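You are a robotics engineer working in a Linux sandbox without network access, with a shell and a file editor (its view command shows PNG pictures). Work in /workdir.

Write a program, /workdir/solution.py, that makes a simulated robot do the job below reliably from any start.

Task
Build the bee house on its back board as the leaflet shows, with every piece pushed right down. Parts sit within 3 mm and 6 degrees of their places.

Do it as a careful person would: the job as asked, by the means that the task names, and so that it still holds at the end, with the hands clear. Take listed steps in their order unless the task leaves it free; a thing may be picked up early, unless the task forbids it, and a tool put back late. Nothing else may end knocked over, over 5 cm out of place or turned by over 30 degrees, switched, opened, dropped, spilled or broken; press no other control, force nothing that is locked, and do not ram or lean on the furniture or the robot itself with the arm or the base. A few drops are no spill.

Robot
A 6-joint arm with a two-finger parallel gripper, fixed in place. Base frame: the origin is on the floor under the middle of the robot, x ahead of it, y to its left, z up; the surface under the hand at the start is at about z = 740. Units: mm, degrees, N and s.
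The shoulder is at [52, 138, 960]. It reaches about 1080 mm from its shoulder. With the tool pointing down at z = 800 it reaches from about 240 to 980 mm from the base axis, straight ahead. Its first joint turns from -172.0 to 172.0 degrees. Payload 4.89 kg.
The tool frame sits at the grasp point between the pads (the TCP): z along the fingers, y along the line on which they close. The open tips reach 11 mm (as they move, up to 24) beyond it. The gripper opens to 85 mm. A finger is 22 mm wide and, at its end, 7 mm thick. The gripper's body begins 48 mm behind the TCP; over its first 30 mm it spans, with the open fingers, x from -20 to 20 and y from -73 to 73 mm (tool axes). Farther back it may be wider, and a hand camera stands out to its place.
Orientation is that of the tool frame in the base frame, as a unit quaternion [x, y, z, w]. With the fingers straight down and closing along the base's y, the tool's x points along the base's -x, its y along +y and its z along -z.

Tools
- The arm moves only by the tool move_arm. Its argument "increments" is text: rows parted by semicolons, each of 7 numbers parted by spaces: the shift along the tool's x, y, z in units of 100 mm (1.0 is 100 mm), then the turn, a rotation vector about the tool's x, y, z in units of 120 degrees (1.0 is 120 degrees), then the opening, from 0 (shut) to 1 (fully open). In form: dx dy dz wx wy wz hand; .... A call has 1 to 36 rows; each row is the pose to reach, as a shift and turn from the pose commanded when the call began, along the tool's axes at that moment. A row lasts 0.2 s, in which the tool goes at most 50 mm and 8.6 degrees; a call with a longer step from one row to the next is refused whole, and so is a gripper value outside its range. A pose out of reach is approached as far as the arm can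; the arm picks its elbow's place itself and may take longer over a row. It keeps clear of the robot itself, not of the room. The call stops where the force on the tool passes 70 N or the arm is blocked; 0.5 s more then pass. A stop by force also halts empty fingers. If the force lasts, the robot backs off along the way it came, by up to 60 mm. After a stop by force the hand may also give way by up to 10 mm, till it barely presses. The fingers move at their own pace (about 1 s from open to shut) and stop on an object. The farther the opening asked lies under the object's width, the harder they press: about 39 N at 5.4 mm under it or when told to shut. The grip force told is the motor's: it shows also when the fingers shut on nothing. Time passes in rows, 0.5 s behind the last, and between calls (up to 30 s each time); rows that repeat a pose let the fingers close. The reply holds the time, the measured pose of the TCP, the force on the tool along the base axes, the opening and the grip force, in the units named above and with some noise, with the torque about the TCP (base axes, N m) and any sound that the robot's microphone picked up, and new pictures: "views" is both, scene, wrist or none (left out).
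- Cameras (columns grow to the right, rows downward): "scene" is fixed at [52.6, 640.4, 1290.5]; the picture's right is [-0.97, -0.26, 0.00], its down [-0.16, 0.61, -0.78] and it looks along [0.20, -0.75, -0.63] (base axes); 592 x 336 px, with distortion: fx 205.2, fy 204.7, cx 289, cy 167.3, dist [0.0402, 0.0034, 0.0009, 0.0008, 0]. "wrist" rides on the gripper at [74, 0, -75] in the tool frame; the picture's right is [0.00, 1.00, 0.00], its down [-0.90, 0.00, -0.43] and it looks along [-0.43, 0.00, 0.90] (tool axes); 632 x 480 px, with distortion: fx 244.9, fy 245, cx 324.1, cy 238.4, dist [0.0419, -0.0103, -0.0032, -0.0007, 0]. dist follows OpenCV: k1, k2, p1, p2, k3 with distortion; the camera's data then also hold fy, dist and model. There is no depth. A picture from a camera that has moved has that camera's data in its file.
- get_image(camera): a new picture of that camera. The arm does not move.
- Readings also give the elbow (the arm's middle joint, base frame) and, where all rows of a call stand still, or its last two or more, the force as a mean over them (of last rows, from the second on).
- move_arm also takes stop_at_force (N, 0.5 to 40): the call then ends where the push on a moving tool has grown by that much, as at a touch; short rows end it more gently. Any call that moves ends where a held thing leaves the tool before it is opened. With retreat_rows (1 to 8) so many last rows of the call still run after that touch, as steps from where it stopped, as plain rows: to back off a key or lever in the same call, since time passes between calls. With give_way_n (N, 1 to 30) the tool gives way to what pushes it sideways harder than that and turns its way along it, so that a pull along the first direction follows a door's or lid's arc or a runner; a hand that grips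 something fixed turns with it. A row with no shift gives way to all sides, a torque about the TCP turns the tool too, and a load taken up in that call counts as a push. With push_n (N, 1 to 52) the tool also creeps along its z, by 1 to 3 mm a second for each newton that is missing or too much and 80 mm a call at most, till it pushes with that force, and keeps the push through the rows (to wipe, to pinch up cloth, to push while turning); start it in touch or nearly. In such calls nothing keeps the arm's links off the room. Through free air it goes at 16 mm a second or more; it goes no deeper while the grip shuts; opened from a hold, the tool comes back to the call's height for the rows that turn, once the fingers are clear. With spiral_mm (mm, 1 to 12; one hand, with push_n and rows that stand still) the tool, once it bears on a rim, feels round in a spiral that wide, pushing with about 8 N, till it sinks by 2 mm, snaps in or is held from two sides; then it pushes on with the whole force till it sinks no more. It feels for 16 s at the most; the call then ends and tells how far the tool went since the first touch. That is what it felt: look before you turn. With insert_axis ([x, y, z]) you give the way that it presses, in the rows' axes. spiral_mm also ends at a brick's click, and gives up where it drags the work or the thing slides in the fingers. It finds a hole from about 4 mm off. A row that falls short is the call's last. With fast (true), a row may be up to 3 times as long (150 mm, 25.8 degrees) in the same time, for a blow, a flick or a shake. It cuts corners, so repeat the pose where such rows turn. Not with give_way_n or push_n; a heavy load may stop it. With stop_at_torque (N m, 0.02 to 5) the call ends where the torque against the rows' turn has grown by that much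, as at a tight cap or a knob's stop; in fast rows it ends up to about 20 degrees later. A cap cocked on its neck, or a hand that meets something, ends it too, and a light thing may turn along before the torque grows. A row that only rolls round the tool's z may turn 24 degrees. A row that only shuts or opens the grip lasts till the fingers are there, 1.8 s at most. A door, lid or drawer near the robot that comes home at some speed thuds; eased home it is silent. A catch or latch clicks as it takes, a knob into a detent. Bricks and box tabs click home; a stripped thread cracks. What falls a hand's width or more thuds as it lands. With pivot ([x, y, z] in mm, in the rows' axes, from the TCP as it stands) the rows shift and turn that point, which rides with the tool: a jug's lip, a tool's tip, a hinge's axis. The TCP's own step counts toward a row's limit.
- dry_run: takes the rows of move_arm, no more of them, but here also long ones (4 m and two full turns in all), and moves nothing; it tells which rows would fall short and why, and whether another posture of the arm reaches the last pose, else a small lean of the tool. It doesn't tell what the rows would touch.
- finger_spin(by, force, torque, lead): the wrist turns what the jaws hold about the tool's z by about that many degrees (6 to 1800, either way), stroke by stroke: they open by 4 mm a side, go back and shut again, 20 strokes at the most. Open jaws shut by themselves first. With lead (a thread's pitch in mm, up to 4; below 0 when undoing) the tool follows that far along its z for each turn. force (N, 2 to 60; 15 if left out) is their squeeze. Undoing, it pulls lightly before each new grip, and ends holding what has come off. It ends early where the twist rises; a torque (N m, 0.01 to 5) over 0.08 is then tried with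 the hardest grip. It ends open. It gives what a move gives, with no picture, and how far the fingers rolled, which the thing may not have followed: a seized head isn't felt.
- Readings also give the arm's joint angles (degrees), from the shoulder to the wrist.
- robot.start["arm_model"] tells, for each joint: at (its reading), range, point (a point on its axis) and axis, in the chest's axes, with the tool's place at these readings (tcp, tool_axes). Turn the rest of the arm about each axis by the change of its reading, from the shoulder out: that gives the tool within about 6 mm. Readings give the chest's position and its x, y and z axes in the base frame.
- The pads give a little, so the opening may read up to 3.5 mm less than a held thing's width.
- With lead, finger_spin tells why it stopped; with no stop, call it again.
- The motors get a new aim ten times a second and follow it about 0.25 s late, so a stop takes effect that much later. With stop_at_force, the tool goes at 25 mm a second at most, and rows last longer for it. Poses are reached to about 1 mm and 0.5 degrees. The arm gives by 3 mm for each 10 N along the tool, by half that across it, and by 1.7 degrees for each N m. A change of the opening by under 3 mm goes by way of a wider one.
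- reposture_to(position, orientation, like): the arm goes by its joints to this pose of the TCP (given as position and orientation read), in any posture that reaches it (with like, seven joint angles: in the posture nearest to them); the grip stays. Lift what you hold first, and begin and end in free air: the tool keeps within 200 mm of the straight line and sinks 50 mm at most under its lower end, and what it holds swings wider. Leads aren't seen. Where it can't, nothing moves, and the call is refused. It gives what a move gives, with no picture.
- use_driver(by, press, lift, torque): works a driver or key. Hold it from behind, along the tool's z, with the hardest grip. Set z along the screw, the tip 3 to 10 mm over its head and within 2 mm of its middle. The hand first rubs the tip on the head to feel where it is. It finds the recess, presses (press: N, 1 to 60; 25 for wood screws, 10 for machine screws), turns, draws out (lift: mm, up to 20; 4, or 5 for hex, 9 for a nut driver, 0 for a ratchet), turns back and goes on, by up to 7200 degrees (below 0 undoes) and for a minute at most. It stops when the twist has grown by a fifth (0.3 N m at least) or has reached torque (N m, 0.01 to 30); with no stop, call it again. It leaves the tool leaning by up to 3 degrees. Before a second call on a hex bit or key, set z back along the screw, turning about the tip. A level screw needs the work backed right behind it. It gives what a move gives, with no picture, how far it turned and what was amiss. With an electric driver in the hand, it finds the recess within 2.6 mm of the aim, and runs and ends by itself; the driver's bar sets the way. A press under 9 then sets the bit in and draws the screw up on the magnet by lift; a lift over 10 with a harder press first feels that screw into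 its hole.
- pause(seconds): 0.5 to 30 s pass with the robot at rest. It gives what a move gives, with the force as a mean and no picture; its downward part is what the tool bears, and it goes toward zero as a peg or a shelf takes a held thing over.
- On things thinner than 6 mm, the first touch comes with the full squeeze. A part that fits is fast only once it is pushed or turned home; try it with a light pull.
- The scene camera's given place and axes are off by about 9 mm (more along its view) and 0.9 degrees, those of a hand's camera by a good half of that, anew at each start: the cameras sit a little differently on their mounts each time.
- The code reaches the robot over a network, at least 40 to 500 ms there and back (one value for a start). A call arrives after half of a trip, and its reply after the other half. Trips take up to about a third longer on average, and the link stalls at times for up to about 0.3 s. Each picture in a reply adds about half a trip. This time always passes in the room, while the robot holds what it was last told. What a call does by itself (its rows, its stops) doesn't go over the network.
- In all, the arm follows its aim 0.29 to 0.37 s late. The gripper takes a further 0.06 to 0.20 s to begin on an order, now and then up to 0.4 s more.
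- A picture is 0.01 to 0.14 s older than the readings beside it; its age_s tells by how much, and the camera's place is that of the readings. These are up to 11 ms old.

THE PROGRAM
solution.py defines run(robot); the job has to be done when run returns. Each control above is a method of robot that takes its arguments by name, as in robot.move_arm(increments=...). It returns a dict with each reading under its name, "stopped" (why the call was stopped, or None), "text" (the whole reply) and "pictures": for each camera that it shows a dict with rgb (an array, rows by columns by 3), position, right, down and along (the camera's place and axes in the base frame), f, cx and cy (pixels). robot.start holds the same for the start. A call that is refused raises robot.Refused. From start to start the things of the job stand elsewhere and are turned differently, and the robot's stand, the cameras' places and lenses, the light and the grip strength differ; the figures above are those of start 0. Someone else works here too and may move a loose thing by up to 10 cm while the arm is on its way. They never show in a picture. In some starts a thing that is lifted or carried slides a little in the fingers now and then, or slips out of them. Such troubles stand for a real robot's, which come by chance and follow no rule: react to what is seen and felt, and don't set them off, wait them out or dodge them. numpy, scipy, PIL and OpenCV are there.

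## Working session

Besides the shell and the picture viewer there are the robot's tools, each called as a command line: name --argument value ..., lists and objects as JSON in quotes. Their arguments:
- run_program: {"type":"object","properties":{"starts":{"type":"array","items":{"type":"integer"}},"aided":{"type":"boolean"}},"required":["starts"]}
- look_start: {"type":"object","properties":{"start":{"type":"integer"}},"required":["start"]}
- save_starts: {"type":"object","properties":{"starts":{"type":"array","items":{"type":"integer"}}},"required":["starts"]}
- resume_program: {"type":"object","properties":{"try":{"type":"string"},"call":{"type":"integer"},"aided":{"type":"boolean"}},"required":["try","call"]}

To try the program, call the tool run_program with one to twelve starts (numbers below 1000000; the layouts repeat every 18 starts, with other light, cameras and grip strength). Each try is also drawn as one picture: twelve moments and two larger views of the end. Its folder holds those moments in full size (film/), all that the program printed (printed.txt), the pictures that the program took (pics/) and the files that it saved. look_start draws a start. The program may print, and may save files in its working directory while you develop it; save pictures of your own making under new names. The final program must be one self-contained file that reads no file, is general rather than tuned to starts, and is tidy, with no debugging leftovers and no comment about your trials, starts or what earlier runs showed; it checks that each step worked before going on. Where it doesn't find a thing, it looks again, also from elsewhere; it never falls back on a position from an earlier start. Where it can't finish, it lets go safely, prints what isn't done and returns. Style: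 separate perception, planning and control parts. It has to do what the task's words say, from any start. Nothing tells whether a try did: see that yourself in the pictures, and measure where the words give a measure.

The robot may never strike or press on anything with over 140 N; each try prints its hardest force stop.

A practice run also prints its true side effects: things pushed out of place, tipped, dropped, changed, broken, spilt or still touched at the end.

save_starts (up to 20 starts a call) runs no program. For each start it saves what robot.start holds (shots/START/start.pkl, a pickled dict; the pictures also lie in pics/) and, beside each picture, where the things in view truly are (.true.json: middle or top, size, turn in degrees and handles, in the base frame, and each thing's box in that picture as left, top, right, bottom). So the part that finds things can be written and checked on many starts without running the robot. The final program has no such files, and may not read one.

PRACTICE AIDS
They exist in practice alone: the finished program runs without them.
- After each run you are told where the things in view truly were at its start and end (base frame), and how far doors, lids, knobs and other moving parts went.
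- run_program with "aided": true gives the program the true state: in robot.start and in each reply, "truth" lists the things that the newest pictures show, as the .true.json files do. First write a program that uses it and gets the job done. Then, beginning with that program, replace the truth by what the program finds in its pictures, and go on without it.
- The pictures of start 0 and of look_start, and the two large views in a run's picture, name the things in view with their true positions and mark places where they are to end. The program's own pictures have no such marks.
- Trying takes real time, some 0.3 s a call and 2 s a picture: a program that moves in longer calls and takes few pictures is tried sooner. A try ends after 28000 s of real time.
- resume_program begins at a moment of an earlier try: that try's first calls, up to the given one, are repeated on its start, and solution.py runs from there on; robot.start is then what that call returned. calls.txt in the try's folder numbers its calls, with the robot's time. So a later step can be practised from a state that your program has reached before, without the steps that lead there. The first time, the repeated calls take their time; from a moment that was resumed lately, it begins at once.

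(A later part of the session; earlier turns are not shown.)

```bash
cd /workdir; ls; ls src dev runs; wc -l src/*.py dev/*.py; cat src/00_head.py src/10_kit.py
```

```text
dev
pics
runs
shots
solution.py
src
start0
dev:
a.png
a18.png
a23.png
b.png
base.py
build.py
c.png
ef.py
job1.py
lib.py
meas1.py
meas2.py
meas3.py
mont.py
ortho.py
t1.py
t2.py
t3.py
t4.py
t5.py
t6.py
t7.py
t8.py
trace.py
world18.pkl
world19.pkl
world21.pkl
world23.pkl
world24.pkl
world26.pkl
x.pkl
x2.pkl

runs:
002_start1
003_start0
004_start0
005_start18
005_start19
005_start21
005_start23
005_start24
005_start26
006_start24
007_start21
007_start23
008_start21
008_start23

src:
00_head.py
10_kit.py
20_vision.py
30_find.py
35_scene.py
40_plan.py
50_arm.py
  123 src/00_head.py
  274 src/10_kit.py
  248 src/20_vision.py
  241 src/30_find.py
  156 src/35_scene.py
  231 src/40_plan.py
   63 src/50_arm.py
   35 dev/base.py
    2 dev/build.py
   66 dev/ef.py
   91 dev/job1.py
   40 dev/lib.py
   20 dev/meas1.py
   30 dev/meas2.py
   51 dev/meas3.py
   14 dev/mont.py
    9 dev/ortho.py
    9 dev/t1.py
   22 dev/t2.py
    8 dev/t3.py
    8 dev/t4.py
   45 dev/t5.py
   14 dev/t6.py
   23 dev/t7.py
   38 dev/t8.py
   27 dev/trace.py
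 1888 total
"""Builds the bee house on its back board, step by step as the leaflet shows.

Parts of the program:
  kit         the shapes of the pieces and their places in the house
  perception  wrist pictures, edge fitting, camera calibration, finding things
  planning    reach, clearance of the hand, grasps, free places on the table
  control     arm motions
  job         the leaflet's steps, each with its check and its recovery

Lengths are in mm, angles in degrees, forces in N. A pose is a 4 x 4 matrix.
"""
import collections
import functools
import itertools

import cv2
import numpy as np
from scipy import fft, ndimage
from scipy.spatial.transform import Rotation

UP = np.array([0.0, 0.0, 1.0])


# ======================================================================================
# Geometry
# ======================================================================================

def unit(v):
    return v / (np.linalg.norm(v, axis=-1, keepdims=True) + 1e-12)


def wrap(angle, period=360.0):
    return (angle + period / 2) % period - period / 2


def turn(axis, angle):
    return cv2.Rodrigues(np.radians(np.asarray(axis, float) * angle))[0]


def pose(rotation=None, position=(0, 0, 0)):
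    result = np.eye(4)
    if rotation is not None:
        result[:3, :3] = rotation
    result[:3, 3] = position
    return result


def flat_pose(x, y, z, yaw=0.0):
    return pose(turn(UP, yaw), (x, y, z))


def inverse(frame):
    return pose(frame[:3, :3].T, -frame[:3, :3].T @ frame[:3, 3])


def apply(frame, points):
    return np.asarray(points, float) @ frame[:3, :3].T + frame[:3, 3]


def shifted(frame, offset):
    return pose(frame[:3, :3], frame[:3, 3] + offset)


def about(pivot, rotation):
    """The motion that turns about a point."""
    return pose(rotation, pivot - rotation @ pivot)


def yaw_of(frame):
    return np.degrees(np.arctan2(frame[1, 0], frame[0, 0]))


def angle_between(a, b):
    return np.degrees(np.arccos(np.clip(np.dot(unit(a), unit(b)), -1, 1)))


def rotation_vector(rotation):
    return Rotation.from_matrix(rotation).as_rotvec(degrees=True)


def rectangle(length, width, x=0.0, y=0.0):
    return np.array([(-1, -1), (1, -1), (1, 1), (-1, 1)]) * (length / 2, width / 2) + (x, y)


def ring(radius, count, x=0.0, y=0.0):
    angles = np.arange(count) * 2 * np.pi / count
    return np.c_[x + radius * np.cos(angles), y + radius * np.sin(angles)]


class Solid:
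    """A convex body, as the planes that bound it, and a ball that holds it."""

    def __init__(self, normals, offsets, centre, radius):
        self.normals, self.offsets, self.centre, self.radius = normals, offsets, centre, radius

    @classmethod
    def prism(cls, outline, bottom, top):
        sides = np.roll(outline, -1, axis=0) - outline
        normals = unit(np.c_[sides[:, 1], -sides[:, 0]])
        middle = outline.mean(axis=0)
        radius = np.hypot(np.linalg.norm(outline - middle, axis=1).max(), (top - bottom) / 2)
        return cls(np.vstack([np.c_[normals, np.zeros(len(normals))], UP, -UP]),
                   np.r_[(normals * outline).sum(axis=1), top, -bottom],
                   np.r_[middle, (bottom + top) / 2], radius)

    def moved(self, frame):
        normals = self.normals @ frame[:3, :3].T
        return Solid(normals, self.offsets + normals @ frame[:3, 3], apply(frame, self.centre), self.radius)

    def distance(self, points):
        """A lower bound of each point's distance; negative inside."""
        return (points @ self.normals.T - self.offsets).max(axis=-1)

    def hides(self, points, eye, margin):
        """Tells for each point whether the solid, grown by margin, lies between it and the eye."""
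        outside = points @ self.normals.T - self.offsets - margin
        rate = (eye - points) @ self.normals.T
        with np.errstate(divide="ignore", invalid="ignore"):
            crossing = -outside / rate
        enters = np.where(rate < 0, crossing, 0).max(axis=1)
        leaves = np.where(rate > 0, crossing, 1).min(axis=1)
        return np.maximum(enters, 0) < np.minimum(leaves, 1)


# ======================================================================================
# The kit
# ======================================================================================

BACK_THICKNESS = 18.0
PEG_HEIGHT = 22.0
HOUSE_HEIGHT = 73.0
SOCKET = (0.0, 168.0)
HOLE_FLOOR = 6.0                    # the floor of the block's big holes, over its foot
SOCKET_FLOOR = 10.0
RACK_FLOOR = 4.0
PLAIN, HOLE, ROUGH = range(3)       # kinds of edges: any step, dark inside, dark and ragged inside
TUBE_HOLES = [(-28, 12.5), (0, 12.5), (28, 12.5), (-42, -12.5), (-14, -12.5), (14, -12.5), (42, -12.5)]


class Shape:
    """A kind of piece. Its origin is in the middle of its foot, and z is up when it stands."""

    def __init__(self, name, length, width, height, symmetry):
        self.name, self.length, self.width, self.height = name, length, width, height
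        self.symmetry = symmetry        # the turn about z that leaves it the same; 0 for any
        self.solids, self.holes = [], []
        self.rods, self.ball = [], None     # round surfaces, whose outline depends on the view
        self.points, self.tangents = np.zeros((0, 3)), np.zeros((0, 3))
        self.kinds, self.weights = np.zeros(0, int), np.zeros(0)

    def add_edge(self, points, tangents, weight, kind=PLAIN):
        self.points = np.vstack([self.points, points])
        self.tangents = np.vstack([self.tangents, np.broadcast_to(tangents, points.shape)])
        self.weights = np.r_[self.weights, np.full(len(points), weight)]
        self.kinds = np.r_[self.kinds, np.full(len(points), kind)]

    def add_line(self, start, end, weight, spacing=7.0):
        start, end = np.array(start, float), np.array(end, float)
        count = max(3, int(np.linalg.norm(end - start) / spacing))
        steps = np.arange(1, count + 1)[:, None] / (count + 1)
        self.add_edge(start + steps * (end - start), unit(end - start), weight)

    def add_circle(self, x, y, z, radius, weight, kind=PLAIN):
        spokes = ring(1.0, int(np.clip(2 * radius, 8, 24)))
        flat = np.zeros(len(spokes))
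        self.add_edge(np.c_[(x, y) + radius * spokes, flat + z], np.c_[-spokes[:, 1], spokes[:, 0], flat],
                      weight, kind)

    def add_prism(self, outline, top):
        self.solids.append(Solid.prism(outline, 0, top))
        for a, b in zip(outline, np.roll(outline, -1, axis=0)):
            self.add_line((*a, top), (*b, top), 1.0)
            self.add_line((*a, 0), (*b, 0), 0.4, spacing=12)
            self.add_line((*a, 0), (*a, top), 0.6, spacing=12)
        return self

    def add_cylinder(self, radius, bottom, top, x=0.0, y=0.0, weight=1.0, chamfer=0.0):
        self.solids.append(Solid.prism(ring(radius, 16, x, y), bottom, top))
        self.rods.append((x, y, radius, bottom, top, 0.7 * weight))
        self.add_circle(x, y, top, radius - chamfer, weight)
        self.add_circle(x, y, bottom, radius - 0.3, 0.4 * weight)
        return self

    def add_holes(self, places, radius, through=True, top=None):
        for x, y in places:
            self.holes.append((x, y, radius))
            self.add_circle(x, y, top or self.height, radius, 1.5, kind=HOLE)
            if through:
                self.add_circle(x, y, 0, radius, 1.5, kind=HOLE)
        return self

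    def edges(self, eye):
        """Points on the edges seen from eye (own frame), with tangents, weights and kinds."""
        points, tangents, weights = [self.points], [self.tangents], [self.weights]
        for x, y, radius, bottom, top, weight in self.rods:
            away = eye[:2] - (x, y)
            if np.linalg.norm(away) > 3 * radius:
                spread = np.arccos(radius / np.linalg.norm(away))
                count = max(2, int((top - bottom) / 8))
                heights = np.linspace(bottom, top, count + 2)[1:-1]
                for angle in np.arctan2(away[1], away[0]) + np.array([-spread, spread]):
                    foot = (x + radius * np.cos(angle), y + radius * np.sin(angle))
                    points.append(np.c_[np.tile(foot, (count, 1)), heights])
                    tangents.append(np.tile(UP, (count, 1)))
                    weights.append(np.full(count, weight))
        kinds = np.r_[self.kinds, np.full(sum(map(len, points[1:])), PLAIN)]
        if self.ball:
            centre, radii = self.ball
            away = (eye - centre) / radii
            far = np.linalg.norm(away)
            first = unit(np.cross(away, (0.3, 0.9, 0.1)))
            axes = np.array([first, np.cross(away / far, first)])
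            spokes = ring(1.0, 40)
            points.append(centre + radii * (away / far ** 2 + np.sqrt(max(1 - far ** -2, 0)) * spokes @ axes))
            tangents.append(unit(radii * (np.c_[-spokes[:, 1], spokes[:, 0]] @ axes)))
            weights.append(np.ones(len(spokes)))
            kinds = np.r_[kinds, np.full(len(spokes), ROUGH)]
        return np.vstack(points), np.vstack(tangents), np.concatenate(weights), kinds


def make_board(name, length, hole_offset):
    board = Shape(name, length, 16, 55, 180).add_prism(rectangle(length - 0.2, 15.85), 54.9)
    return board.add_holes([(-hole_offset, 0), (hole_offset, 0)], 4.42, top=54.9)


def make_cone():
    cone = Shape("pine cone", 35, 35, 51, 0)
    cone.solids.append(Solid.prism(ring(10.5, 12), 0, 12))
    cone.rods.append((0, 0, 10.5, 0, 9, 1.0))
    cone.add_circle(0, 0, 0, 10.5, 1.0)
    cone.ball = (np.array([0, 0, 28.0]), np.array([17.5, 17.5, 23.0]))
    cone.solids += [Solid.prism(ring(radius, 12), 28 - half, 28 + half)
                    for radius, half in ((16.5, 6), (13.5, 14), (8, 20))]
    return cone


def make_back_board():
    """Its origin is under the middle of the house's lower edge, and y points at the ridge."""
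    back = Shape("back board", 156, 230, BACK_THICKNESS, 360)
    back.add_prism(np.array([(-78, 0), (78, 0), (78, 152), (0, 230), (-78, 152)], float), BACK_THICKNESS)
    back.add_holes([SOCKET], 13.3, through=False)
    pairs = [(55, 8), (70, 36), (70, 106), (50, 63.5), (44, 87), (30, 121), (71.07, 147.6), (32.88, 185.8)]
    for x, y in [(side * x, y) for x, y in pairs for side in (-1, 1)] + [(0, 218.7)]:
        back.add_cylinder(3.7, BACK_THICKNESS, BACK_THICKNESS + PEG_HEIGHT - 0.6, x, y, weight=0.5)
    return back


def make_leaflet():
    """Its origin is in the middle of its lower edge, and y points out of its back."""
    leaflet = Shape("leaflet", 420, 60, 297, 360)
    leaflet.solids.append(Solid.prism(rectangle(430, 60, 0, 30), 0, 300))
    leaflet.add_line((-210, 0, 0), (210, 0, 0), 1.0)
    for x in (-210, 210):
        leaflet.add_line((x, 0, 0), (x, 0, 200), 1.0, spacing=4)
    return leaflet


BACK = make_back_board()
BLOCK = (Shape("nesting block", 120, 58, 28, 360).add_prism(rectangle(120, 58), 28)
         .add_holes(TUBE_HOLES, 10.05, through=False).add_holes([(-50, 16), (50, 16)], 4.5))
TUBE = Shape("bamboo tube", 17.6, 17.6, 48.8, 0).add_cylinder(8.85, 0, 48.8).add_holes([(0, 0)], 5.1)
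LOG = (Shape("drilled log", 43, 43, 50, 60).add_cylinder(21.7, 0, 50, chamfer=0.65)
       .add_holes([(0, 0)], 4.2).add_holes(ring(12.8, 6), 2.5, through=False))
CONE = make_cone()
FLOOR = make_board("floor board", 156, 55)
SHELF = make_board("shelf board", 122, 44)
SIDE = make_board("side board", 108, 35)
ROOF = make_board("roof board", 130, 27)
RIDGE = Shape("ridge post", 16, 16, 55, 90).add_prism(rectangle(16, 16), 55).add_holes([(0, 0)], 4.5)
RACK = (Shape("tube rack", 180, 84, 12, 360).add_prism(rectangle(180, 84), 12)
        .add_holes([(23 * k, -23 if k % 2 else 23) for k in range(-3, 4)], 10.5, through=False))
LEAFLET, LEAFLET_LEAN = make_leaflet(), 26.0
REVERSIBLE = (FLOOR, SHELF, SIDE, ROOF, RIDGE, TUBE)        # the same upside down
ROUND = (TUBE, LOG, CONE)
PIECES = {BLOCK: 1, TUBE: 7, LOG: 2, CONE: 1, FLOOR: 1, SHELF: 1, SIDE: 2, ROOF: 2, RIDGE: 1}


class Body:
    """A thing of some shape at some pose in the base frame."""

    def __init__(self, shape, frame):
        self.shape, self.frame = shape, frame
        self.evidence = 0.0     # how much of its edges the pictures of the last fit should show
        self.quality = 0.0      # the share of that which they did show

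    @property
    def middle(self):
        return apply(self.frame, (0, 115 if self.shape is BACK else 0, self.shape.height / 2))

    def solids(self):
        return [solid.moved(self.frame) for solid in self.shape.solids]

    def hull(self):
        """Points that show how far it reaches."""
        points = self.shape.points
        if self.shape.ball:
            centre, radii = self.shape.ball
            points = np.vstack([points, centre + radii * unit(np.mgrid[-2:3, -2:3, -2:3].reshape(3, -1).T)])
        return apply(self.frame, points)


def solids_of(bodies, but=None):
    return [solid for body in bodies if body is not but for solid in body.solids()]


def twins(shape):
    """The motions that leave a piece the same."""
    turns = [pose(turn(UP, yaw)) for yaw in range(0, 360, shape.symmetry or 15)]
    flip = about(shape.height / 2 * UP, turn((1, 0, 0), 180))
    return turns + [each @ flip for each in turns if shape in REVERSIBLE]


def resting_poses(shape):
    """The ways in which a piece can rest on the origin, standing first."""
    tips = [((0, 1, 0), 0), ((0, 1, 0), 76 if shape is CONE else 90)]
    if shape.length > shape.width:
        tips += [((1, 0, 0), 90)]
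    if shape is BLOCK:
        tips += [((1, 0, 0), -90), ((0, 1, 0), -90)]
    if shape in (BLOCK, LOG):
        tips += [((1, 0, 0), 180)]
    bodies = [Body(shape, pose(turn(*tip))) for tip in tips]
    return [shifted(body.frame, (*-body.middle[:2], -body.hull()[:, 2].min())) for body in bodies]


def turns_needed(shape, frame):
    """How many quarter turns in the hand it takes to stand a piece up."""
    x, y, z = frame[2, :3]
    if z > 0.8 or (z < -0.8 and shape in REVERSIBLE):
        return 0
    return 1 if z > -0.8 and (abs(x) > abs(y) or shape.length == shape.width) else 2


# A step puts a piece at a place on its carrier. It meets its pegs or hole at the height entry over
# that place, and passes close neighbours on its way down by keeping aside (in the carrier's axes).
Step = collections.namedtuple("Step", "name shape carrier place entry aside")


def leaflet_steps():
    def on_pegs(name, shape, u, v, yaw=0.0, aside=(0, 0)):
        return Step(name, shape, BACK, flat_pose(u, v, BACK_THICKNESS, yaw), PEG_HEIGHT, (*aside, 0))

    def in_hole(name, shape, carrier, u, v, floor):
        return Step(name, shape, carrier, flat_pose(u, v, floor), carrier.height - floor, (0, 0, 0))

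    sides = (("left", -1), ("right", 1))
    return [on_pegs("nesting block", BLOCK, 0, 47.5),
            *(in_hole(f"bamboo tube {count}", TUBE, BLOCK, u, v, HOLE_FLOOR)
              for count, (u, v) in enumerate(sorted(TUBE_HOLES), 1)),
            *(on_pegs(f"{name} log", LOG, 30 * side, 121) for name, side in sides),
            in_hole("pine cone", CONE, BACK, *SOCKET, SOCKET_FLOOR),
            on_pegs("shelf", SHELF, 0, 87),
            on_pegs("floor", FLOOR, 0, 8),
            *(on_pegs(f"{name} side", SIDE, 70 * side, 71, 90, (2 * side, 1.5)) for name, side in sides),
            on_pegs("ridge post", RIDGE, 0, 218.7, 45),
            *(on_pegs(f"{name} roof", ROOF, 51.97 * side, 166.7, -45 * side, (2.5 * side, -1.5))
              for name, side in sides)]


# The hand, in the tool frame.

FULL_GAP = 85.0


def finger_tip(gap):
    """How far the finger tips reach beyond the tool's origin at this opening."""
    return 24.3 - 13.3 * (gap / FULL_GAP) ** 2.4


def hand_boxes(gap):
    """Opposite corners of finger pads, finger backs, links, knuckles, palm, camera and wrist."""
    tip, half = finger_tip(gap), gap / 2
    finger = ((11, half, half + 7.5, tip - 38, tip), (8, half + 6, half + 11, tip - 8, tip - 3),
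              (8, half + 6, half + 14, tip - 38, tip - 8),
              (14, half + 3, half + 22, tip - 52, tip - 32), (18, 0, max(half + 31, 55), -80, tip - 46))
    boxes = [((-x, side * inner, near), (x, side * outer, far))
             for side in (-1, 1) for x, inner, outer, near, far in finger]
    boxes += [((-38, -45, -170), (38, 45, -60)), ((40, -45, -120), (105, 45, -58)),
              ((-50, -50, -300), (50, 50, -170))]
    return np.sort(np.array(boxes, float), axis=1)


def hand_solids(gap):
    """The parts of the hand that the camera can see."""
    return [Solid.prism(rectangle(*(high - low)[:2], *(high + low)[:2] / 2), low[2], high[2])
            for low, high in hand_boxes(gap)[:-2]]


@functools.lru_cache(maxsize=None)
def hand_points(gap):
    """Points all over the hand's surface, closest together near the finger tips."""
    points = []
    for low, high in hand_boxes(gap):
        counts = np.ceil((high - low) / (4.0 if high[2] > -5 else 12.0 if high[2] > -100 else 25.0)).astype(int) + 1
        grid = np.stack(np.meshgrid(*map(np.linspace, low, high, counts)), axis=-1).reshape(-1, 3)
        points.append(grid[(np.isclose(grid, low) | np.isclose(grid, high)).any(axis=1)])
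    return np.vstack(points)
```

```bash
cd /workdir; cat src/20_vision.py src/30_find.py
```

```text
# ======================================================================================
# Perception: pictures and edge fitting
# ======================================================================================

class Mount:
    """What has to be added to the wrist camera's given pose to get its true one."""

    def __init__(self):
        self.correction = np.eye(4)


class View:
    """One wrist picture with the poses of camera and tool."""

    def __init__(self, reply, tool, mount):
        picture = reply["pictures"]["wrist"]
        self.rgb = np.asarray(picture["rgb"])[:, :, :3]
        self.smooth = cv2.GaussianBlur(self.rgb.astype(np.float32), (0, 0), 0.6)
        axes = Rotation.from_matrix(np.c_[picture["right"], picture["down"], picture["along"]]).as_matrix()
        self.given = pose(axes, picture["position"])
        self.focus = np.array([picture["f"], picture.get("fy", picture["f"])])
        self.centre = np.array([picture["cx"], picture["cy"]])
        self.distortion = np.asarray(picture.get("dist", np.zeros(5)), float)
        self.tool, self.gap, self.mount = tool, reply["finger_gap"], mount
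        self.hand = [solid.moved(tool) for solid in hand_solids(self.gap)]
        self._slopes = {}

    @property
    def camera(self):
        return self.given @ self.mount.correction

    @property
    def eye(self):
        return self.camera[:3, 3]

    def pixels(self, local):
        """Pixels of points given in the camera's frame; far outside for what it cannot see."""
        depth = np.maximum(local[..., 2], 1e-3)
        x, y = local[..., 0] / depth, local[..., 1] / depth
        square = x * x + y * y
        k1, k2, p1, p2, k3 = self.distortion
        gain = 1 + square * (k1 + square * (k2 + square * k3))
        bent = np.stack([x * gain + 2 * p1 * x * y + p2 * (square + 2 * x * x),
                         y * gain + 2 * p2 * x * y + p1 * (square + 2 * y * y)], axis=-1)
        return np.where((square < 2.8)[..., None], bent * self.focus + self.centre, -1e4)

    def project(self, points):
        return self.pixels(apply(inverse(self.camera), points))

    def inside(self, pixels, border=6):
        rows, columns = self.rgb.shape[:2]
        return ((pixels >= border) & (pixels < (columns - border, rows - border))).all(axis=-1)

    def sees(self, points, solids=(), hand_margin=1.5):
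        """Tells which points are in the picture and not behind the hand or one of the solids."""
        seen = self.inside(self.project(points))
        if not seen.any():
            return seen
        eye, middle = self.eye, points.mean(axis=0)
        spread = np.linalg.norm(points - middle, axis=1).max()
        for group, margin in ((self.hand, hand_margin), (solids, -0.5)):
            for solid in group:
                along = np.clip(np.dot(solid.centre - middle, eye - middle) / np.sum((eye - middle) ** 2), 0, 1)
                if np.linalg.norm(middle + along * (eye - middle) - solid.centre) < solid.radius + spread + 3:
                    seen &= ~solid.hides(points, eye, margin)
        return seen

    def sample(self, image, pixels, method=cv2.INTER_LINEAR):
        pixels = np.asarray(pixels, np.float32)
        grid = pixels.reshape(-1, pixels.shape[-2], 2)
        values = cv2.remap(image, grid[..., 0], grid[..., 1], method, borderMode=cv2.BORDER_REPLICATE)
        return values.reshape(pixels.shape[:-1] + image.shape[2:])

    def edge_strength(self, pixels, normals, blur):
        """How clearly (0 to 1) the picture shows an edge at these pixels, across these normals."""
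        if blur not in self._slopes:
            image = cv2.GaussianBlur(np.log(self.smooth + 25), (0, 0), blur)
            self._slopes[blur] = [cv2.Sobel(image, cv2.CV_32F, *way, scale=blur / 8) for way in ((1, 0), (0, 1))]
        right, down = (self.sample(slope, pixels) for slope in self._slopes[blur])
        across = np.linalg.norm(right * normals[..., :1] + down * normals[..., 1:], axis=-1)
        along = np.linalg.norm(right * normals[..., 1:] - down * normals[..., :1], axis=-1)
        across = np.maximum(across - along, 0)
        return across / (across + 0.08)

    def find_edges(self, pixels, normals, kinds, reach):
        """Offsets along the normals to the nearest clear edge, and that edge's contrast."""
        steps = np.arange(-reach - 1.5, reach + 1.51, 0.5)
        line = pixels[:, None] + steps[None, :, None] * normals[:, None]
        aside = np.c_[-normals[:, 1], normals[:, 0]][:, None]
        profile = sum(self.sample(self.smooth, line + k * aside, cv2.INTER_CUBIC) for k in (-0.8, 0, 0.8)) / 3
        rough = kinds == ROUGH
        if rough.any():
            wide = sum(self.sample(self.smooth, line[rough] + k * aside[rough]) for k in range(-3, 4)) / 7
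            blue = np.minimum.accumulate(wide[:, ::-1, 2:], axis=1)[:, ::-1]
            profile[rough] = np.maximum(blue, 0.45 * blue[:, -1:])
        change = profile[:, 2:] - profile[:, :-2]
        slope = np.linalg.norm(change, axis=2)
        before, here, after = slope[:, :-2], slope[:, 1:-1], slope[:, 2:]
        contrast = here / (profile[:, 2:-2].mean(axis=2) + 25)
        is_peak = (here >= after) & (here > before) & ((kinds[:, None] == PLAIN) | (change[:, 1:-1].sum(axis=2) > 0))
        steps = steps[2:-2]
        merit = is_peak * contrast / (contrast + 0.12) * np.exp(-0.5 * (steps / (0.7 * reach)) ** 2)
        best = (np.arange(len(pixels)), merit.argmax(axis=1))
        bend = np.minimum(before[best] - 2 * here[best] + after[best], -1e-6)
        offsets = steps[best[1]] + np.clip(0.25 * (before[best] - after[best]) / bend, -0.5, 0.5)
        return offsets, np.where(merit[best] > 0, contrast[best], 0)


def image_normals(view, points, tangents):
    """Pixels of edge points and the edges' normals there; those of a hole point out of it."""
    pixels = view.project(points)
    ahead = unit(view.project(points + 0.1 * tangents) - pixels)
    return pixels, np.stack([-ahead[..., 1], ahead[..., 0]], axis=-1)


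def visible_edges(view, body, solids):
    """The edge points of a body that a view should show, in the base frame."""
    points, tangents, weights, kinds = body.shape.edges(apply(inverse(body.frame), view.eye))
    tangents = np.where(((kinds == HOLE) & (points[:, 2] == 0))[:, None], -tangents, tangents)
    points, tangents = apply(body.frame, points), tangents @ body.frame[:3, :3].T
    sight = unit(points - view.eye)
    keep = view.sees(points, solids) & (np.abs((sight * tangents).sum(axis=1)) < 0.96)
    keep &= (kinds != HOLE) | (np.abs(sight @ body.frame[:3, 2]) > 0.3)
    return points[keep], tangents[keep], weights[keep], kinds[keep]


class Edges:
    """Where a view shows a body's edges, against where its pose says that they are."""

    LEAST_CONTRAST = 0.035

    def __init__(self, view, body, solids, reach):
        points, tangents, self.weights, kinds = visible_edges(view, body, solids)
        self.count = len(points)
        if not self.count:
            return
        pixels, normals = image_normals(view, points, tangents)
        self.offsets, contrast = view.find_edges(pixels, normals, kinds, reach)
        self.trust = self.weights * (contrast > self.LEAST_CONTRAST) * contrast / (contrast + 0.08)
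        camera = view.camera
        local = apply(inverse(camera), points)
        slack = 0.9 + (kinds == ROUGH) * 0.8 * view.focus[0] / local[:, 2]
        self.found = (contrast > self.LEAST_CONTRAST) & (np.abs(self.offsets) < slack)
        scaled = normals * view.focus
        pull = np.c_[scaled, -(scaled * local[:, :2]).sum(axis=1) / local[:, 2]] / local[:, 2:]
        push = pull @ camera[:3, :3].T
        # Pixels of offset for each mm and degree by which the body or the camera moves.
        self.by_body = np.c_[push, np.radians(np.cross(points - body.middle, push))]
        self.by_camera = -np.c_[pull, np.radians(np.cross(local, pull))]


def move_by(frame, pivot, change):
    """The pose after a shift (change[:3]) and a turn (change[3:]) about the pivot."""
    return shifted(about(pivot, turn(change[3:], 1)) @ frame, change[:3])


ON_TABLE = np.diag([30.0, 30, 0, 0, 0, 30])
ANY_POSE = np.diag([10.0, 10, 5, 5, 5, 10])


def fit(views, bodies, others=(), freedom=ON_TABLE, reaches=(5, 3, 2, 2), calibrate=False):
    """Moves the bodies till their edges match the views, and rates the match.

    The columns of freedom are the motions that a body may make, each as large as is likely.
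    With calibrate, the camera's mount and the height of the table are fitted as well.
    """
    fixed = solids_of(other for other in others if other not in bodies)
    size = freedom.shape[1]
    shared = size * len(bodies)
    moved = np.zeros(shared + 7)
    shared_freedom = np.array([8.0, 8, 8, 1, 1, 1, 8]) * calibrate
    for reach in reaches:
        solids = fixed + solids_of(bodies)
        blocks = []
        for index, body in enumerate(bodies):
            found = total = 0.0
            for edges in (Edges(view, body, solids, reach) for view in views):
                if edges.count:
                    columns = np.r_[index * size + np.arange(size), shared + np.arange(7)]
                    slopes = np.c_[edges.by_body @ freedom,
                                   np.c_[edges.by_camera, edges.by_body[:, 2]] * shared_freedom]
                    blocks.append((columns, slopes, edges.offsets, edges.trust))
                    found += edges.weights @ edges.found
                    total += edges.weights.sum()
            body.evidence, body.quality = total, found / max(total, 12)
        step = np.zeros(len(moved))
        for scale in (reach / 2, reach / 3, reach / 4, reach / 5):
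            normal, pull = np.eye(len(moved)), -moved
            for columns, slopes, offsets, trust in blocks:
                weighted = slopes.T * 2 * trust / (1 + ((offsets - slopes @ step[columns]) / scale) ** 2)
                normal[np.ix_(columns, columns)] += weighted @ slopes
                pull[columns] += weighted @ offsets
            step = np.linalg.solve(normal, pull)
        moved += step
        common = step[shared:] * shared_freedom
        for index, body in enumerate(bodies):
            change = freedom @ step[index * size:(index + 1) * size] + (0, 0, common[6], 0, 0, 0)
            body.frame = move_by(body.frame, body.middle, change)
        if calibrate:
            mount = views[0].mount
            mount.correction = mount.correction @ pose(turn(common[3:6], 1), common[:3])


def best_poses(views, shape, frames, others=(), blur=1.5):
    """Rates many poses of a shape at once, by the edges that the views show there."""
    frames = np.asarray(frames)
    solids = solids_of(others)
    sums, counts = np.zeros(len(frames)), np.zeros(len(frames))
    _, groups = np.unique(np.round(frames[:, :3, :3].reshape(-1, 9), 3), axis=0, return_inverse=True)
    for group in range(groups.max() + 1):
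        members = np.flatnonzero(groups.ravel() == group)
        body = Body(shape, pose(frames[members[0], :3, :3], frames[members, :3, 3].mean(axis=0)))
        shifts = frames[members, :3, 3] - body.frame[:3, 3]
        for view in views:
            points, tangents, weights, _ = visible_edges(view, body, solids + body.solids()[:4])
            if len(points):
                _, normals = image_normals(view, points, tangents)
                sums[members] += view.edge_strength(view.project(points + shifts[:, None]), normals, blur) @ weights
                counts[members] += weights.sum()
    return sums / np.maximum(counts, 12)


def calibrate_on_fingers(views):
    """A first estimate of the camera's place, from where the open fingers are in its pictures."""
    view = views[0]
    still = np.median([each.smooth.mean(axis=2) for each in views], axis=0).astype(np.float32)
    pads = Shape("finger pads", 0, 0, 0, 0)
    inner, outer = view.gap / 2, view.gap / 2 + 7.3
    for side in (-1, 1):
        corners = [(11, outer, -4), (11, outer, 7.3), (11, inner, 7.3), (7, inner, 10.5),
                   (-7, inner, 10.5), (-11, inner, 6), (-11, inner, -26)]
        for index in (0, 1, 3, 5):
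            start, end = (np.array(corner) * (1, side, 1) for corner in corners[index:index + 2][::side])
            pads.add_line(start, end, 1.0, spacing=1.2 if index == 1 else 3)
    to_camera = inverse(view.given) @ view.tool
    points, tangents = apply(to_camera, pads.points), pads.tangents @ to_camera[:3, :3].T
    best = np.zeros(3)
    for span, step, blur in ((np.array([16, 16, 32]), 2.0, 2.0), (np.full(3, 3), 0.5, 1.0)):
        shifts = best + np.stack(np.meshgrid(*(np.arange(-s, s + 0.01, step) for s in span)), -1).reshape(-1, 3)
        pixels = view.pixels(points - shifts[:, None])
        ahead = unit(view.pixels(points + 0.1 * tangents - shifts[:, None]) - pixels)
        across = blur * np.stack([-ahead[..., 1], ahead[..., 0]], axis=-1)
        image = np.log(cv2.GaussianBlur(still, (0, 0), blur) + 25)
        rise = view.sample(image, pixels + across) - view.sample(image, pixels - across)
        best = shifts[rise.mean(axis=1).argmax()]
    view.mount.correction = pose(None, best)


# ======================================================================================
# Perception: finding things
# ======================================================================================

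GOOD_MATCH = 0.62


class Patch:
    """A part of the table as a grid, onto which views are mapped at a chosen height."""

    TILE = 6

    def __init__(self, low, high, step=1.25):
        self.low, self.step = np.array(low[:2], float), step
        self.tiles = self.cells(np.ceil((np.array(high[:2]) - self.low) / (step * self.TILE)), self.TILE)
        self.grid = self.cells(np.array(self.tiles.shape[1::-1]) * self.TILE, 1)

    @classmethod
    def around(cls, middle, span, step=1.25):
        return cls(middle[:2] - span, middle[:2] + span, step)

    def holds(self, point, margin=0):
        return np.all((self.grid[0, 0] - margin < point[:2]) & (point[:2] < self.grid[-1, -1] + margin))

    def cells(self, counts, size):
        axes = [low + self.step * (size * np.arange(count) + (size - 1) / 2) for low, count in zip(self.low, counts)]
        return np.stack(np.meshgrid(*axes), axis=-1)

    def maps(self, views, height):
        """For each view: the window that it covers, its colours there, and how well it sees each cell."""
        points = np.dstack([self.tiles, np.full(self.tiles.shape[:2], height)])
        for view in views:
            away = np.linalg.norm(points - view.eye, axis=2)
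            steep = (view.eye[2] - height) / away
            seen = steep > 0.45
            if seen.any():
                seen[seen] = view.sees(points[seen], hand_margin=4)
            seen = ndimage.binary_erosion(seen, border_value=1)
            if seen.any():
                tiles = ndimage.find_objects(seen.astype(int))[0]
                window = tuple(slice(s.start * self.TILE, s.stop * self.TILE) for s in tiles)
                worth, pixels = (cv2.resize(values.astype(np.float32), None, fx=self.TILE, fy=self.TILE)
                                 for values in ((seen * steep * (300 / away) ** 2)[tiles], view.project(points[tiles])))
                yield window, view.sample(view.smooth, pixels), worth

    def blend(self, views, height, rate, kind=np.float32):
        """The mean over the views of what rate makes of their colours."""
        sums, weights = np.zeros(self.grid.shape[:2], kind), np.zeros(self.grid.shape[:2], np.float32)
        for window, colours, worth in self.maps(views, height):
            sums[window] += worth * rate(colours)
            weights[window] += worth
        return sums / np.maximum(weights, 0.25)

    def peaks(self, image, least, apart):
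        """Places of the image's peaks, the highest first."""
        is_peak = (image == ndimage.maximum_filter(image, int(apart / self.step) | 1)) & (image > least)
        return self.grid[is_peak][np.argsort(-image[is_peak])]

    def read(self, image, places):
        cells = (np.asarray(places)[..., :2] - self.low) / self.step
        return ndimage.map_coordinates(image, [cells[..., 1], cells[..., 0]], order=1)


def spot_map(patch, views, height, radius, rim, gaps=0):
    """Rates each cell (0 to 1) as the middle of a dark spot with a lighter rim at this height."""
    def rate(colours):
        light = np.log(np.maximum(np.maximum(colours[..., 0], colours[..., 1]), colours[..., 2]) + 25)
        middle = cv2.GaussianBlur(light, (0, 0), 0.35 * radius / patch.step)
        around = [np.roll(light, np.round(offset).astype(int), (0, 1)) for offset in ring(rim / patch.step, 12)]
        around = np.sort(around, axis=0)[gaps] if gaps else np.min(around, axis=0)
        depth = np.maximum(around - middle, 0)
        return depth / (depth + 0.2)
    return patch.blend(views, height, rate)


def views_of(views, body, count=5):
    """The views that show most of a body, from nearest."""
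    points = body.hull()[::3] + UP
    worth = np.array([view.sees(points).mean() / np.sum((view.eye - body.middle) ** 2) for view in views])
    return [views[index] for index in np.argsort(-worth)[:count] if worth[index] > 0]


def overlap(body, others):
    """Tells whether a body cuts into one of the others."""
    def reaches_into(first, second):
        points = first.middle + 0.8 * (first.hull() - first.middle)
        points = np.vstack([points, (points + first.middle) / 2])
        return any((solid.distance(points) < -2).any() for solid in second.solids())
    near = [other for other in others if other is not body and np.linalg.norm(other.middle - body.middle) < 220
            and {body.shape, other.shape} != {TUBE, RACK}]
    return any(reaches_into(body, other) or reaches_into(other, body) for other in near)


def dark_spots(shape):
    """The marks by which a standing piece is found: their places, and what spot_map needs."""
    if shape is CONE:
        return np.zeros((1, 2)), (28, 15, 24, 4)
    holes = np.array(shape.holes)[:7]
    if shape in (BACK, BLOCK, RACK):
        return holes[:, :2], (shape.height, holes[0, 2], holes[0, 2] + 3.3)
    return holes[:, :2], (49.5 if shape in (TUBE, LOG) else 55, 4.5, 7)


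def standing_guesses(patch, spots, shape, table):
    """Poses at which a piece might stand, the likeliest first."""
    marks, _ = dark_spots(shape)
    lifts = (0, RACK_FLOOR) if shape is TUBE else (0,)
    yaws = np.arange(0, shape.symmetry or 1, 3.0 if shape in (BACK, RIDGE, LOG) else 1.0)
    turns = np.array([turn(UP, yaw) for yaw in yaws])
    offsets = np.einsum("nij,kj->nki", turns[:, :2, :2], marks)
    guesses = []
    for peak in patch.peaks(spots, 0.12, 9)[:120]:
        origins = peak - offsets[:, 0]
        depths = patch.read(spots, origins[:, None] + offsets)
        merit = np.sort(depths, axis=1)[:, :max(1, len(marks) // 2)].mean(axis=1)
        if len(marks) == 1:
            chosen = range(len(yaws))
        else:
            chosen = np.flatnonzero((merit == ndimage.maximum_filter1d(merit, 9)) & (merit > 0.08))
        if len(chosen):
            guesses += [(merit.max(), [pose(turns[k], (*origins[k], table + lift)) for k in chosen]) for lift in lifts]
    guesses.sort(key=lambda guess: -guess[0])
    return [frames for _, frames in guesses]


def find_standing(views, patch, table, wanted, known=(), least=GOOD_MATCH):
    """Finds up to wanted[shape] standing pieces of each shape that are not among the known."""
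    found, maps = [], {}
    for shape in sorted(wanted, key=lambda shape: -shape.length):
        key = dark_spots(shape)[1]
        if key not in maps:
            maps[key] = spot_map(patch, views, table + key[0], *key[1:])
        others = list(known) + found
        matches, misses = [], 0
        for frames in standing_guesses(patch, maps[key], shape, table):
            sure = [body for body in matches if body.quality > least + 0.13]
            if misses >= (2 if len(sure) >= wanted[shape] else 14):
                break
            frames = [frame for frame in frames if shape is BACK or not overlap(Body(shape, frame), others + sure)]
            near = views_of(views, Body(shape, frames[0]), 3) if frames else []
            if len(near) < 2:
                continue
            body = Body(shape, frames[best_poses(near, shape, frames, others, blur=2.0).argmax()])
            fit(views_of(views, body), [body], others, reaches=(8, 6, 4, 3) if shape is CONE else (4, 3, 2))
            misses += body.quality < least + 0.13
            if body.quality > least:
                matches.append(body)
        found += best_apart(matches, others, wanted[shape])
    return found


def best_apart(bodies, others, count):
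    """The best matches that cut neither into each other nor into the others."""
    chosen = []
    for body in sorted(bodies, key=lambda body: -body.quality):
        if len(chosen) < count and not overlap(body, list(others) + chosen):
            chosen.append(body)
    return chosen


def edge_map(patch, views, height):
    """The edges at a height: complex numbers whose angle is twice that of the edge's normal."""
    def rate(colours):
        light = cv2.GaussianBlur(np.log(colours + 25), (0, 0), 0.9)
        slope = (cv2.Sobel(light, cv2.CV_32F, 1, 0) + 1j * cv2.Sobel(light, cv2.CV_32F, 0, 1)) / 8
        doubled = (slope ** 2).sum(axis=2)
        return doubled / (np.abs(doubled) + 0.03 ** 2)
    return patch.blend(views, height, rate, np.complex64)


def outline_guesses(patch, views, bodies, period, spectra):
    """Level motions that may bring bodies, modelled over the origin, to where the views show them.

    The likeliest come first. spectra keeps the transformed edge maps for later calls.
    """
    eye, solids, parts = np.array([3.0, 2.0, 5000.0]), solids_of(bodies), []
    for body in bodies:
        points, tangents, weights, _ = body.shape.edges(apply(inverse(body.frame), eye))
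        parts.append(np.c_[apply(body.frame, points), tangents @ body.frame[:3, :3].T, weights])
    edges = np.vstack(parts)
    edges = edges[(np.abs(edges[:, 5]) < 0.7) & (edges[:, 2] > edges[:, 2].min() + 3)]
    for solid in solids:
        edges = edges[~solid.hides(edges[:, :3], eye, -0.5)]
    heights = 5 * np.round(edges[:, 2] / 5).astype(int)
    levels = [level for level in np.unique(heights) if np.mean(heights == level) > 0.08]
    size = [fft.next_fast_len(count) for count in patch.grid.shape[:2]]
    for level in levels:
        if level not in spectra:
            spectra[level] = fft.fft2(edge_map(patch, views, level), size)
    places, normals = edges[:, 0] + 1j * edges[:, 1], -edges[:, 6] * (edges[:, 3] + 1j * edges[:, 4]) ** 2
    best, best_yaw = np.zeros((2,) + patch.grid.shape[:2])
    for yaw in np.arange(0, period, min(100 * patch.step / np.abs(places).max(), 6)):
        spin, product = np.exp(1j * np.radians(yaw)), 0
        for level in levels:
            cells = np.round(places[heights == level] * spin / patch.step)
            template = np.zeros(size, np.complex64)
            np.add.at(template, (cells.imag.astype(int) % size[0], cells.real.astype(int) % size[1]),
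                      normals[heights == level] * spin ** 2)
            product = product + spectra[level] * fft.fft2(template).conj()
        score = fft.ifft2(product).real[:best.shape[0], :best.shape[1]] / edges[:, 6].sum()
        best_yaw[score > best] = yaw
        best = np.maximum(best, score)
    return [flat_pose(*peak, 0, patch.read(best_yaw, [peak])[0]) for peak in patch.peaks(best, 0.12, 8)[:60]]


def find_fallen(views, patch, floor, shape, known, freedom, spectra):
    """Matches for a piece that rests at the height floor in any way but standing."""
    matches = []
    for rest in resting_poses(shape)[1:]:
        rest = shifted(rest, floor * UP)
        period = 180 if shape in REVERSIBLE + (LOG,) else 360
        guesses = (Body(shape, motion @ rest)
                   for motion in outline_guesses(patch, views, [Body(shape, rest)], period, spectra))
        for body in itertools.islice((body for body in guesses if not overlap(body, known)), 6):
            near = views_of(views, body)
            if len(near) < 2:
                continue
            if shape in (LOG, CONE):
                frames = [about(body.middle, turn(UP, yaw)) @ body.frame @ pose(turn(UP, spin))
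                          for yaw in (0, 180) for spin in range(0, shape.symmetry or 1, 10)]
                body.frame = frames[best_poses(near, shape, frames, known).argmax()]
            fit(near, [body], known, freedom, reaches=(6, 4, 3, 2))
            if body.quality > GOOD_MATCH:
                matches.append(body)
    return matches


def find_leaflet(views, back, table):
    """The leaflet, which leans somewhere behind the back board, or None."""
    lean = pose(turn((0, 1, 0), LEAFLET_LEAN) @ turn(UP, -90))
    leaflet = Body(LEAFLET, flat_pose(*(back.middle[:2] + (250, -100)), table) @ lean)
    near = views_of(views, leaflet, 6)
    for spans, steps, blur in (((180, 300, 4), (4, 8, 2), 3.0), ((6, 12, 2), (1.5, 2, 0.5), 1.5)):
        xs, ys, yaws = (np.arange(-span, span + 0.01, step) for span, step in zip(spans, steps))
        frames = np.repeat([leaflet.frame], len(xs) * len(ys), axis=0)
        frames[:, :2, 3] += list(itertools.product(xs, ys))
        frames = np.concatenate([np.dstack([pose(turn(UP, yaw)) @ frames[..., :3], frames[..., 3:]]) for yaw in yaws])
        scores = best_poses(near, LEAFLET, frames, blur=blur)
        leaflet.frame = frames[scores.argmax()]
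    return leaflet if scores.max() > 0.1 else None
```

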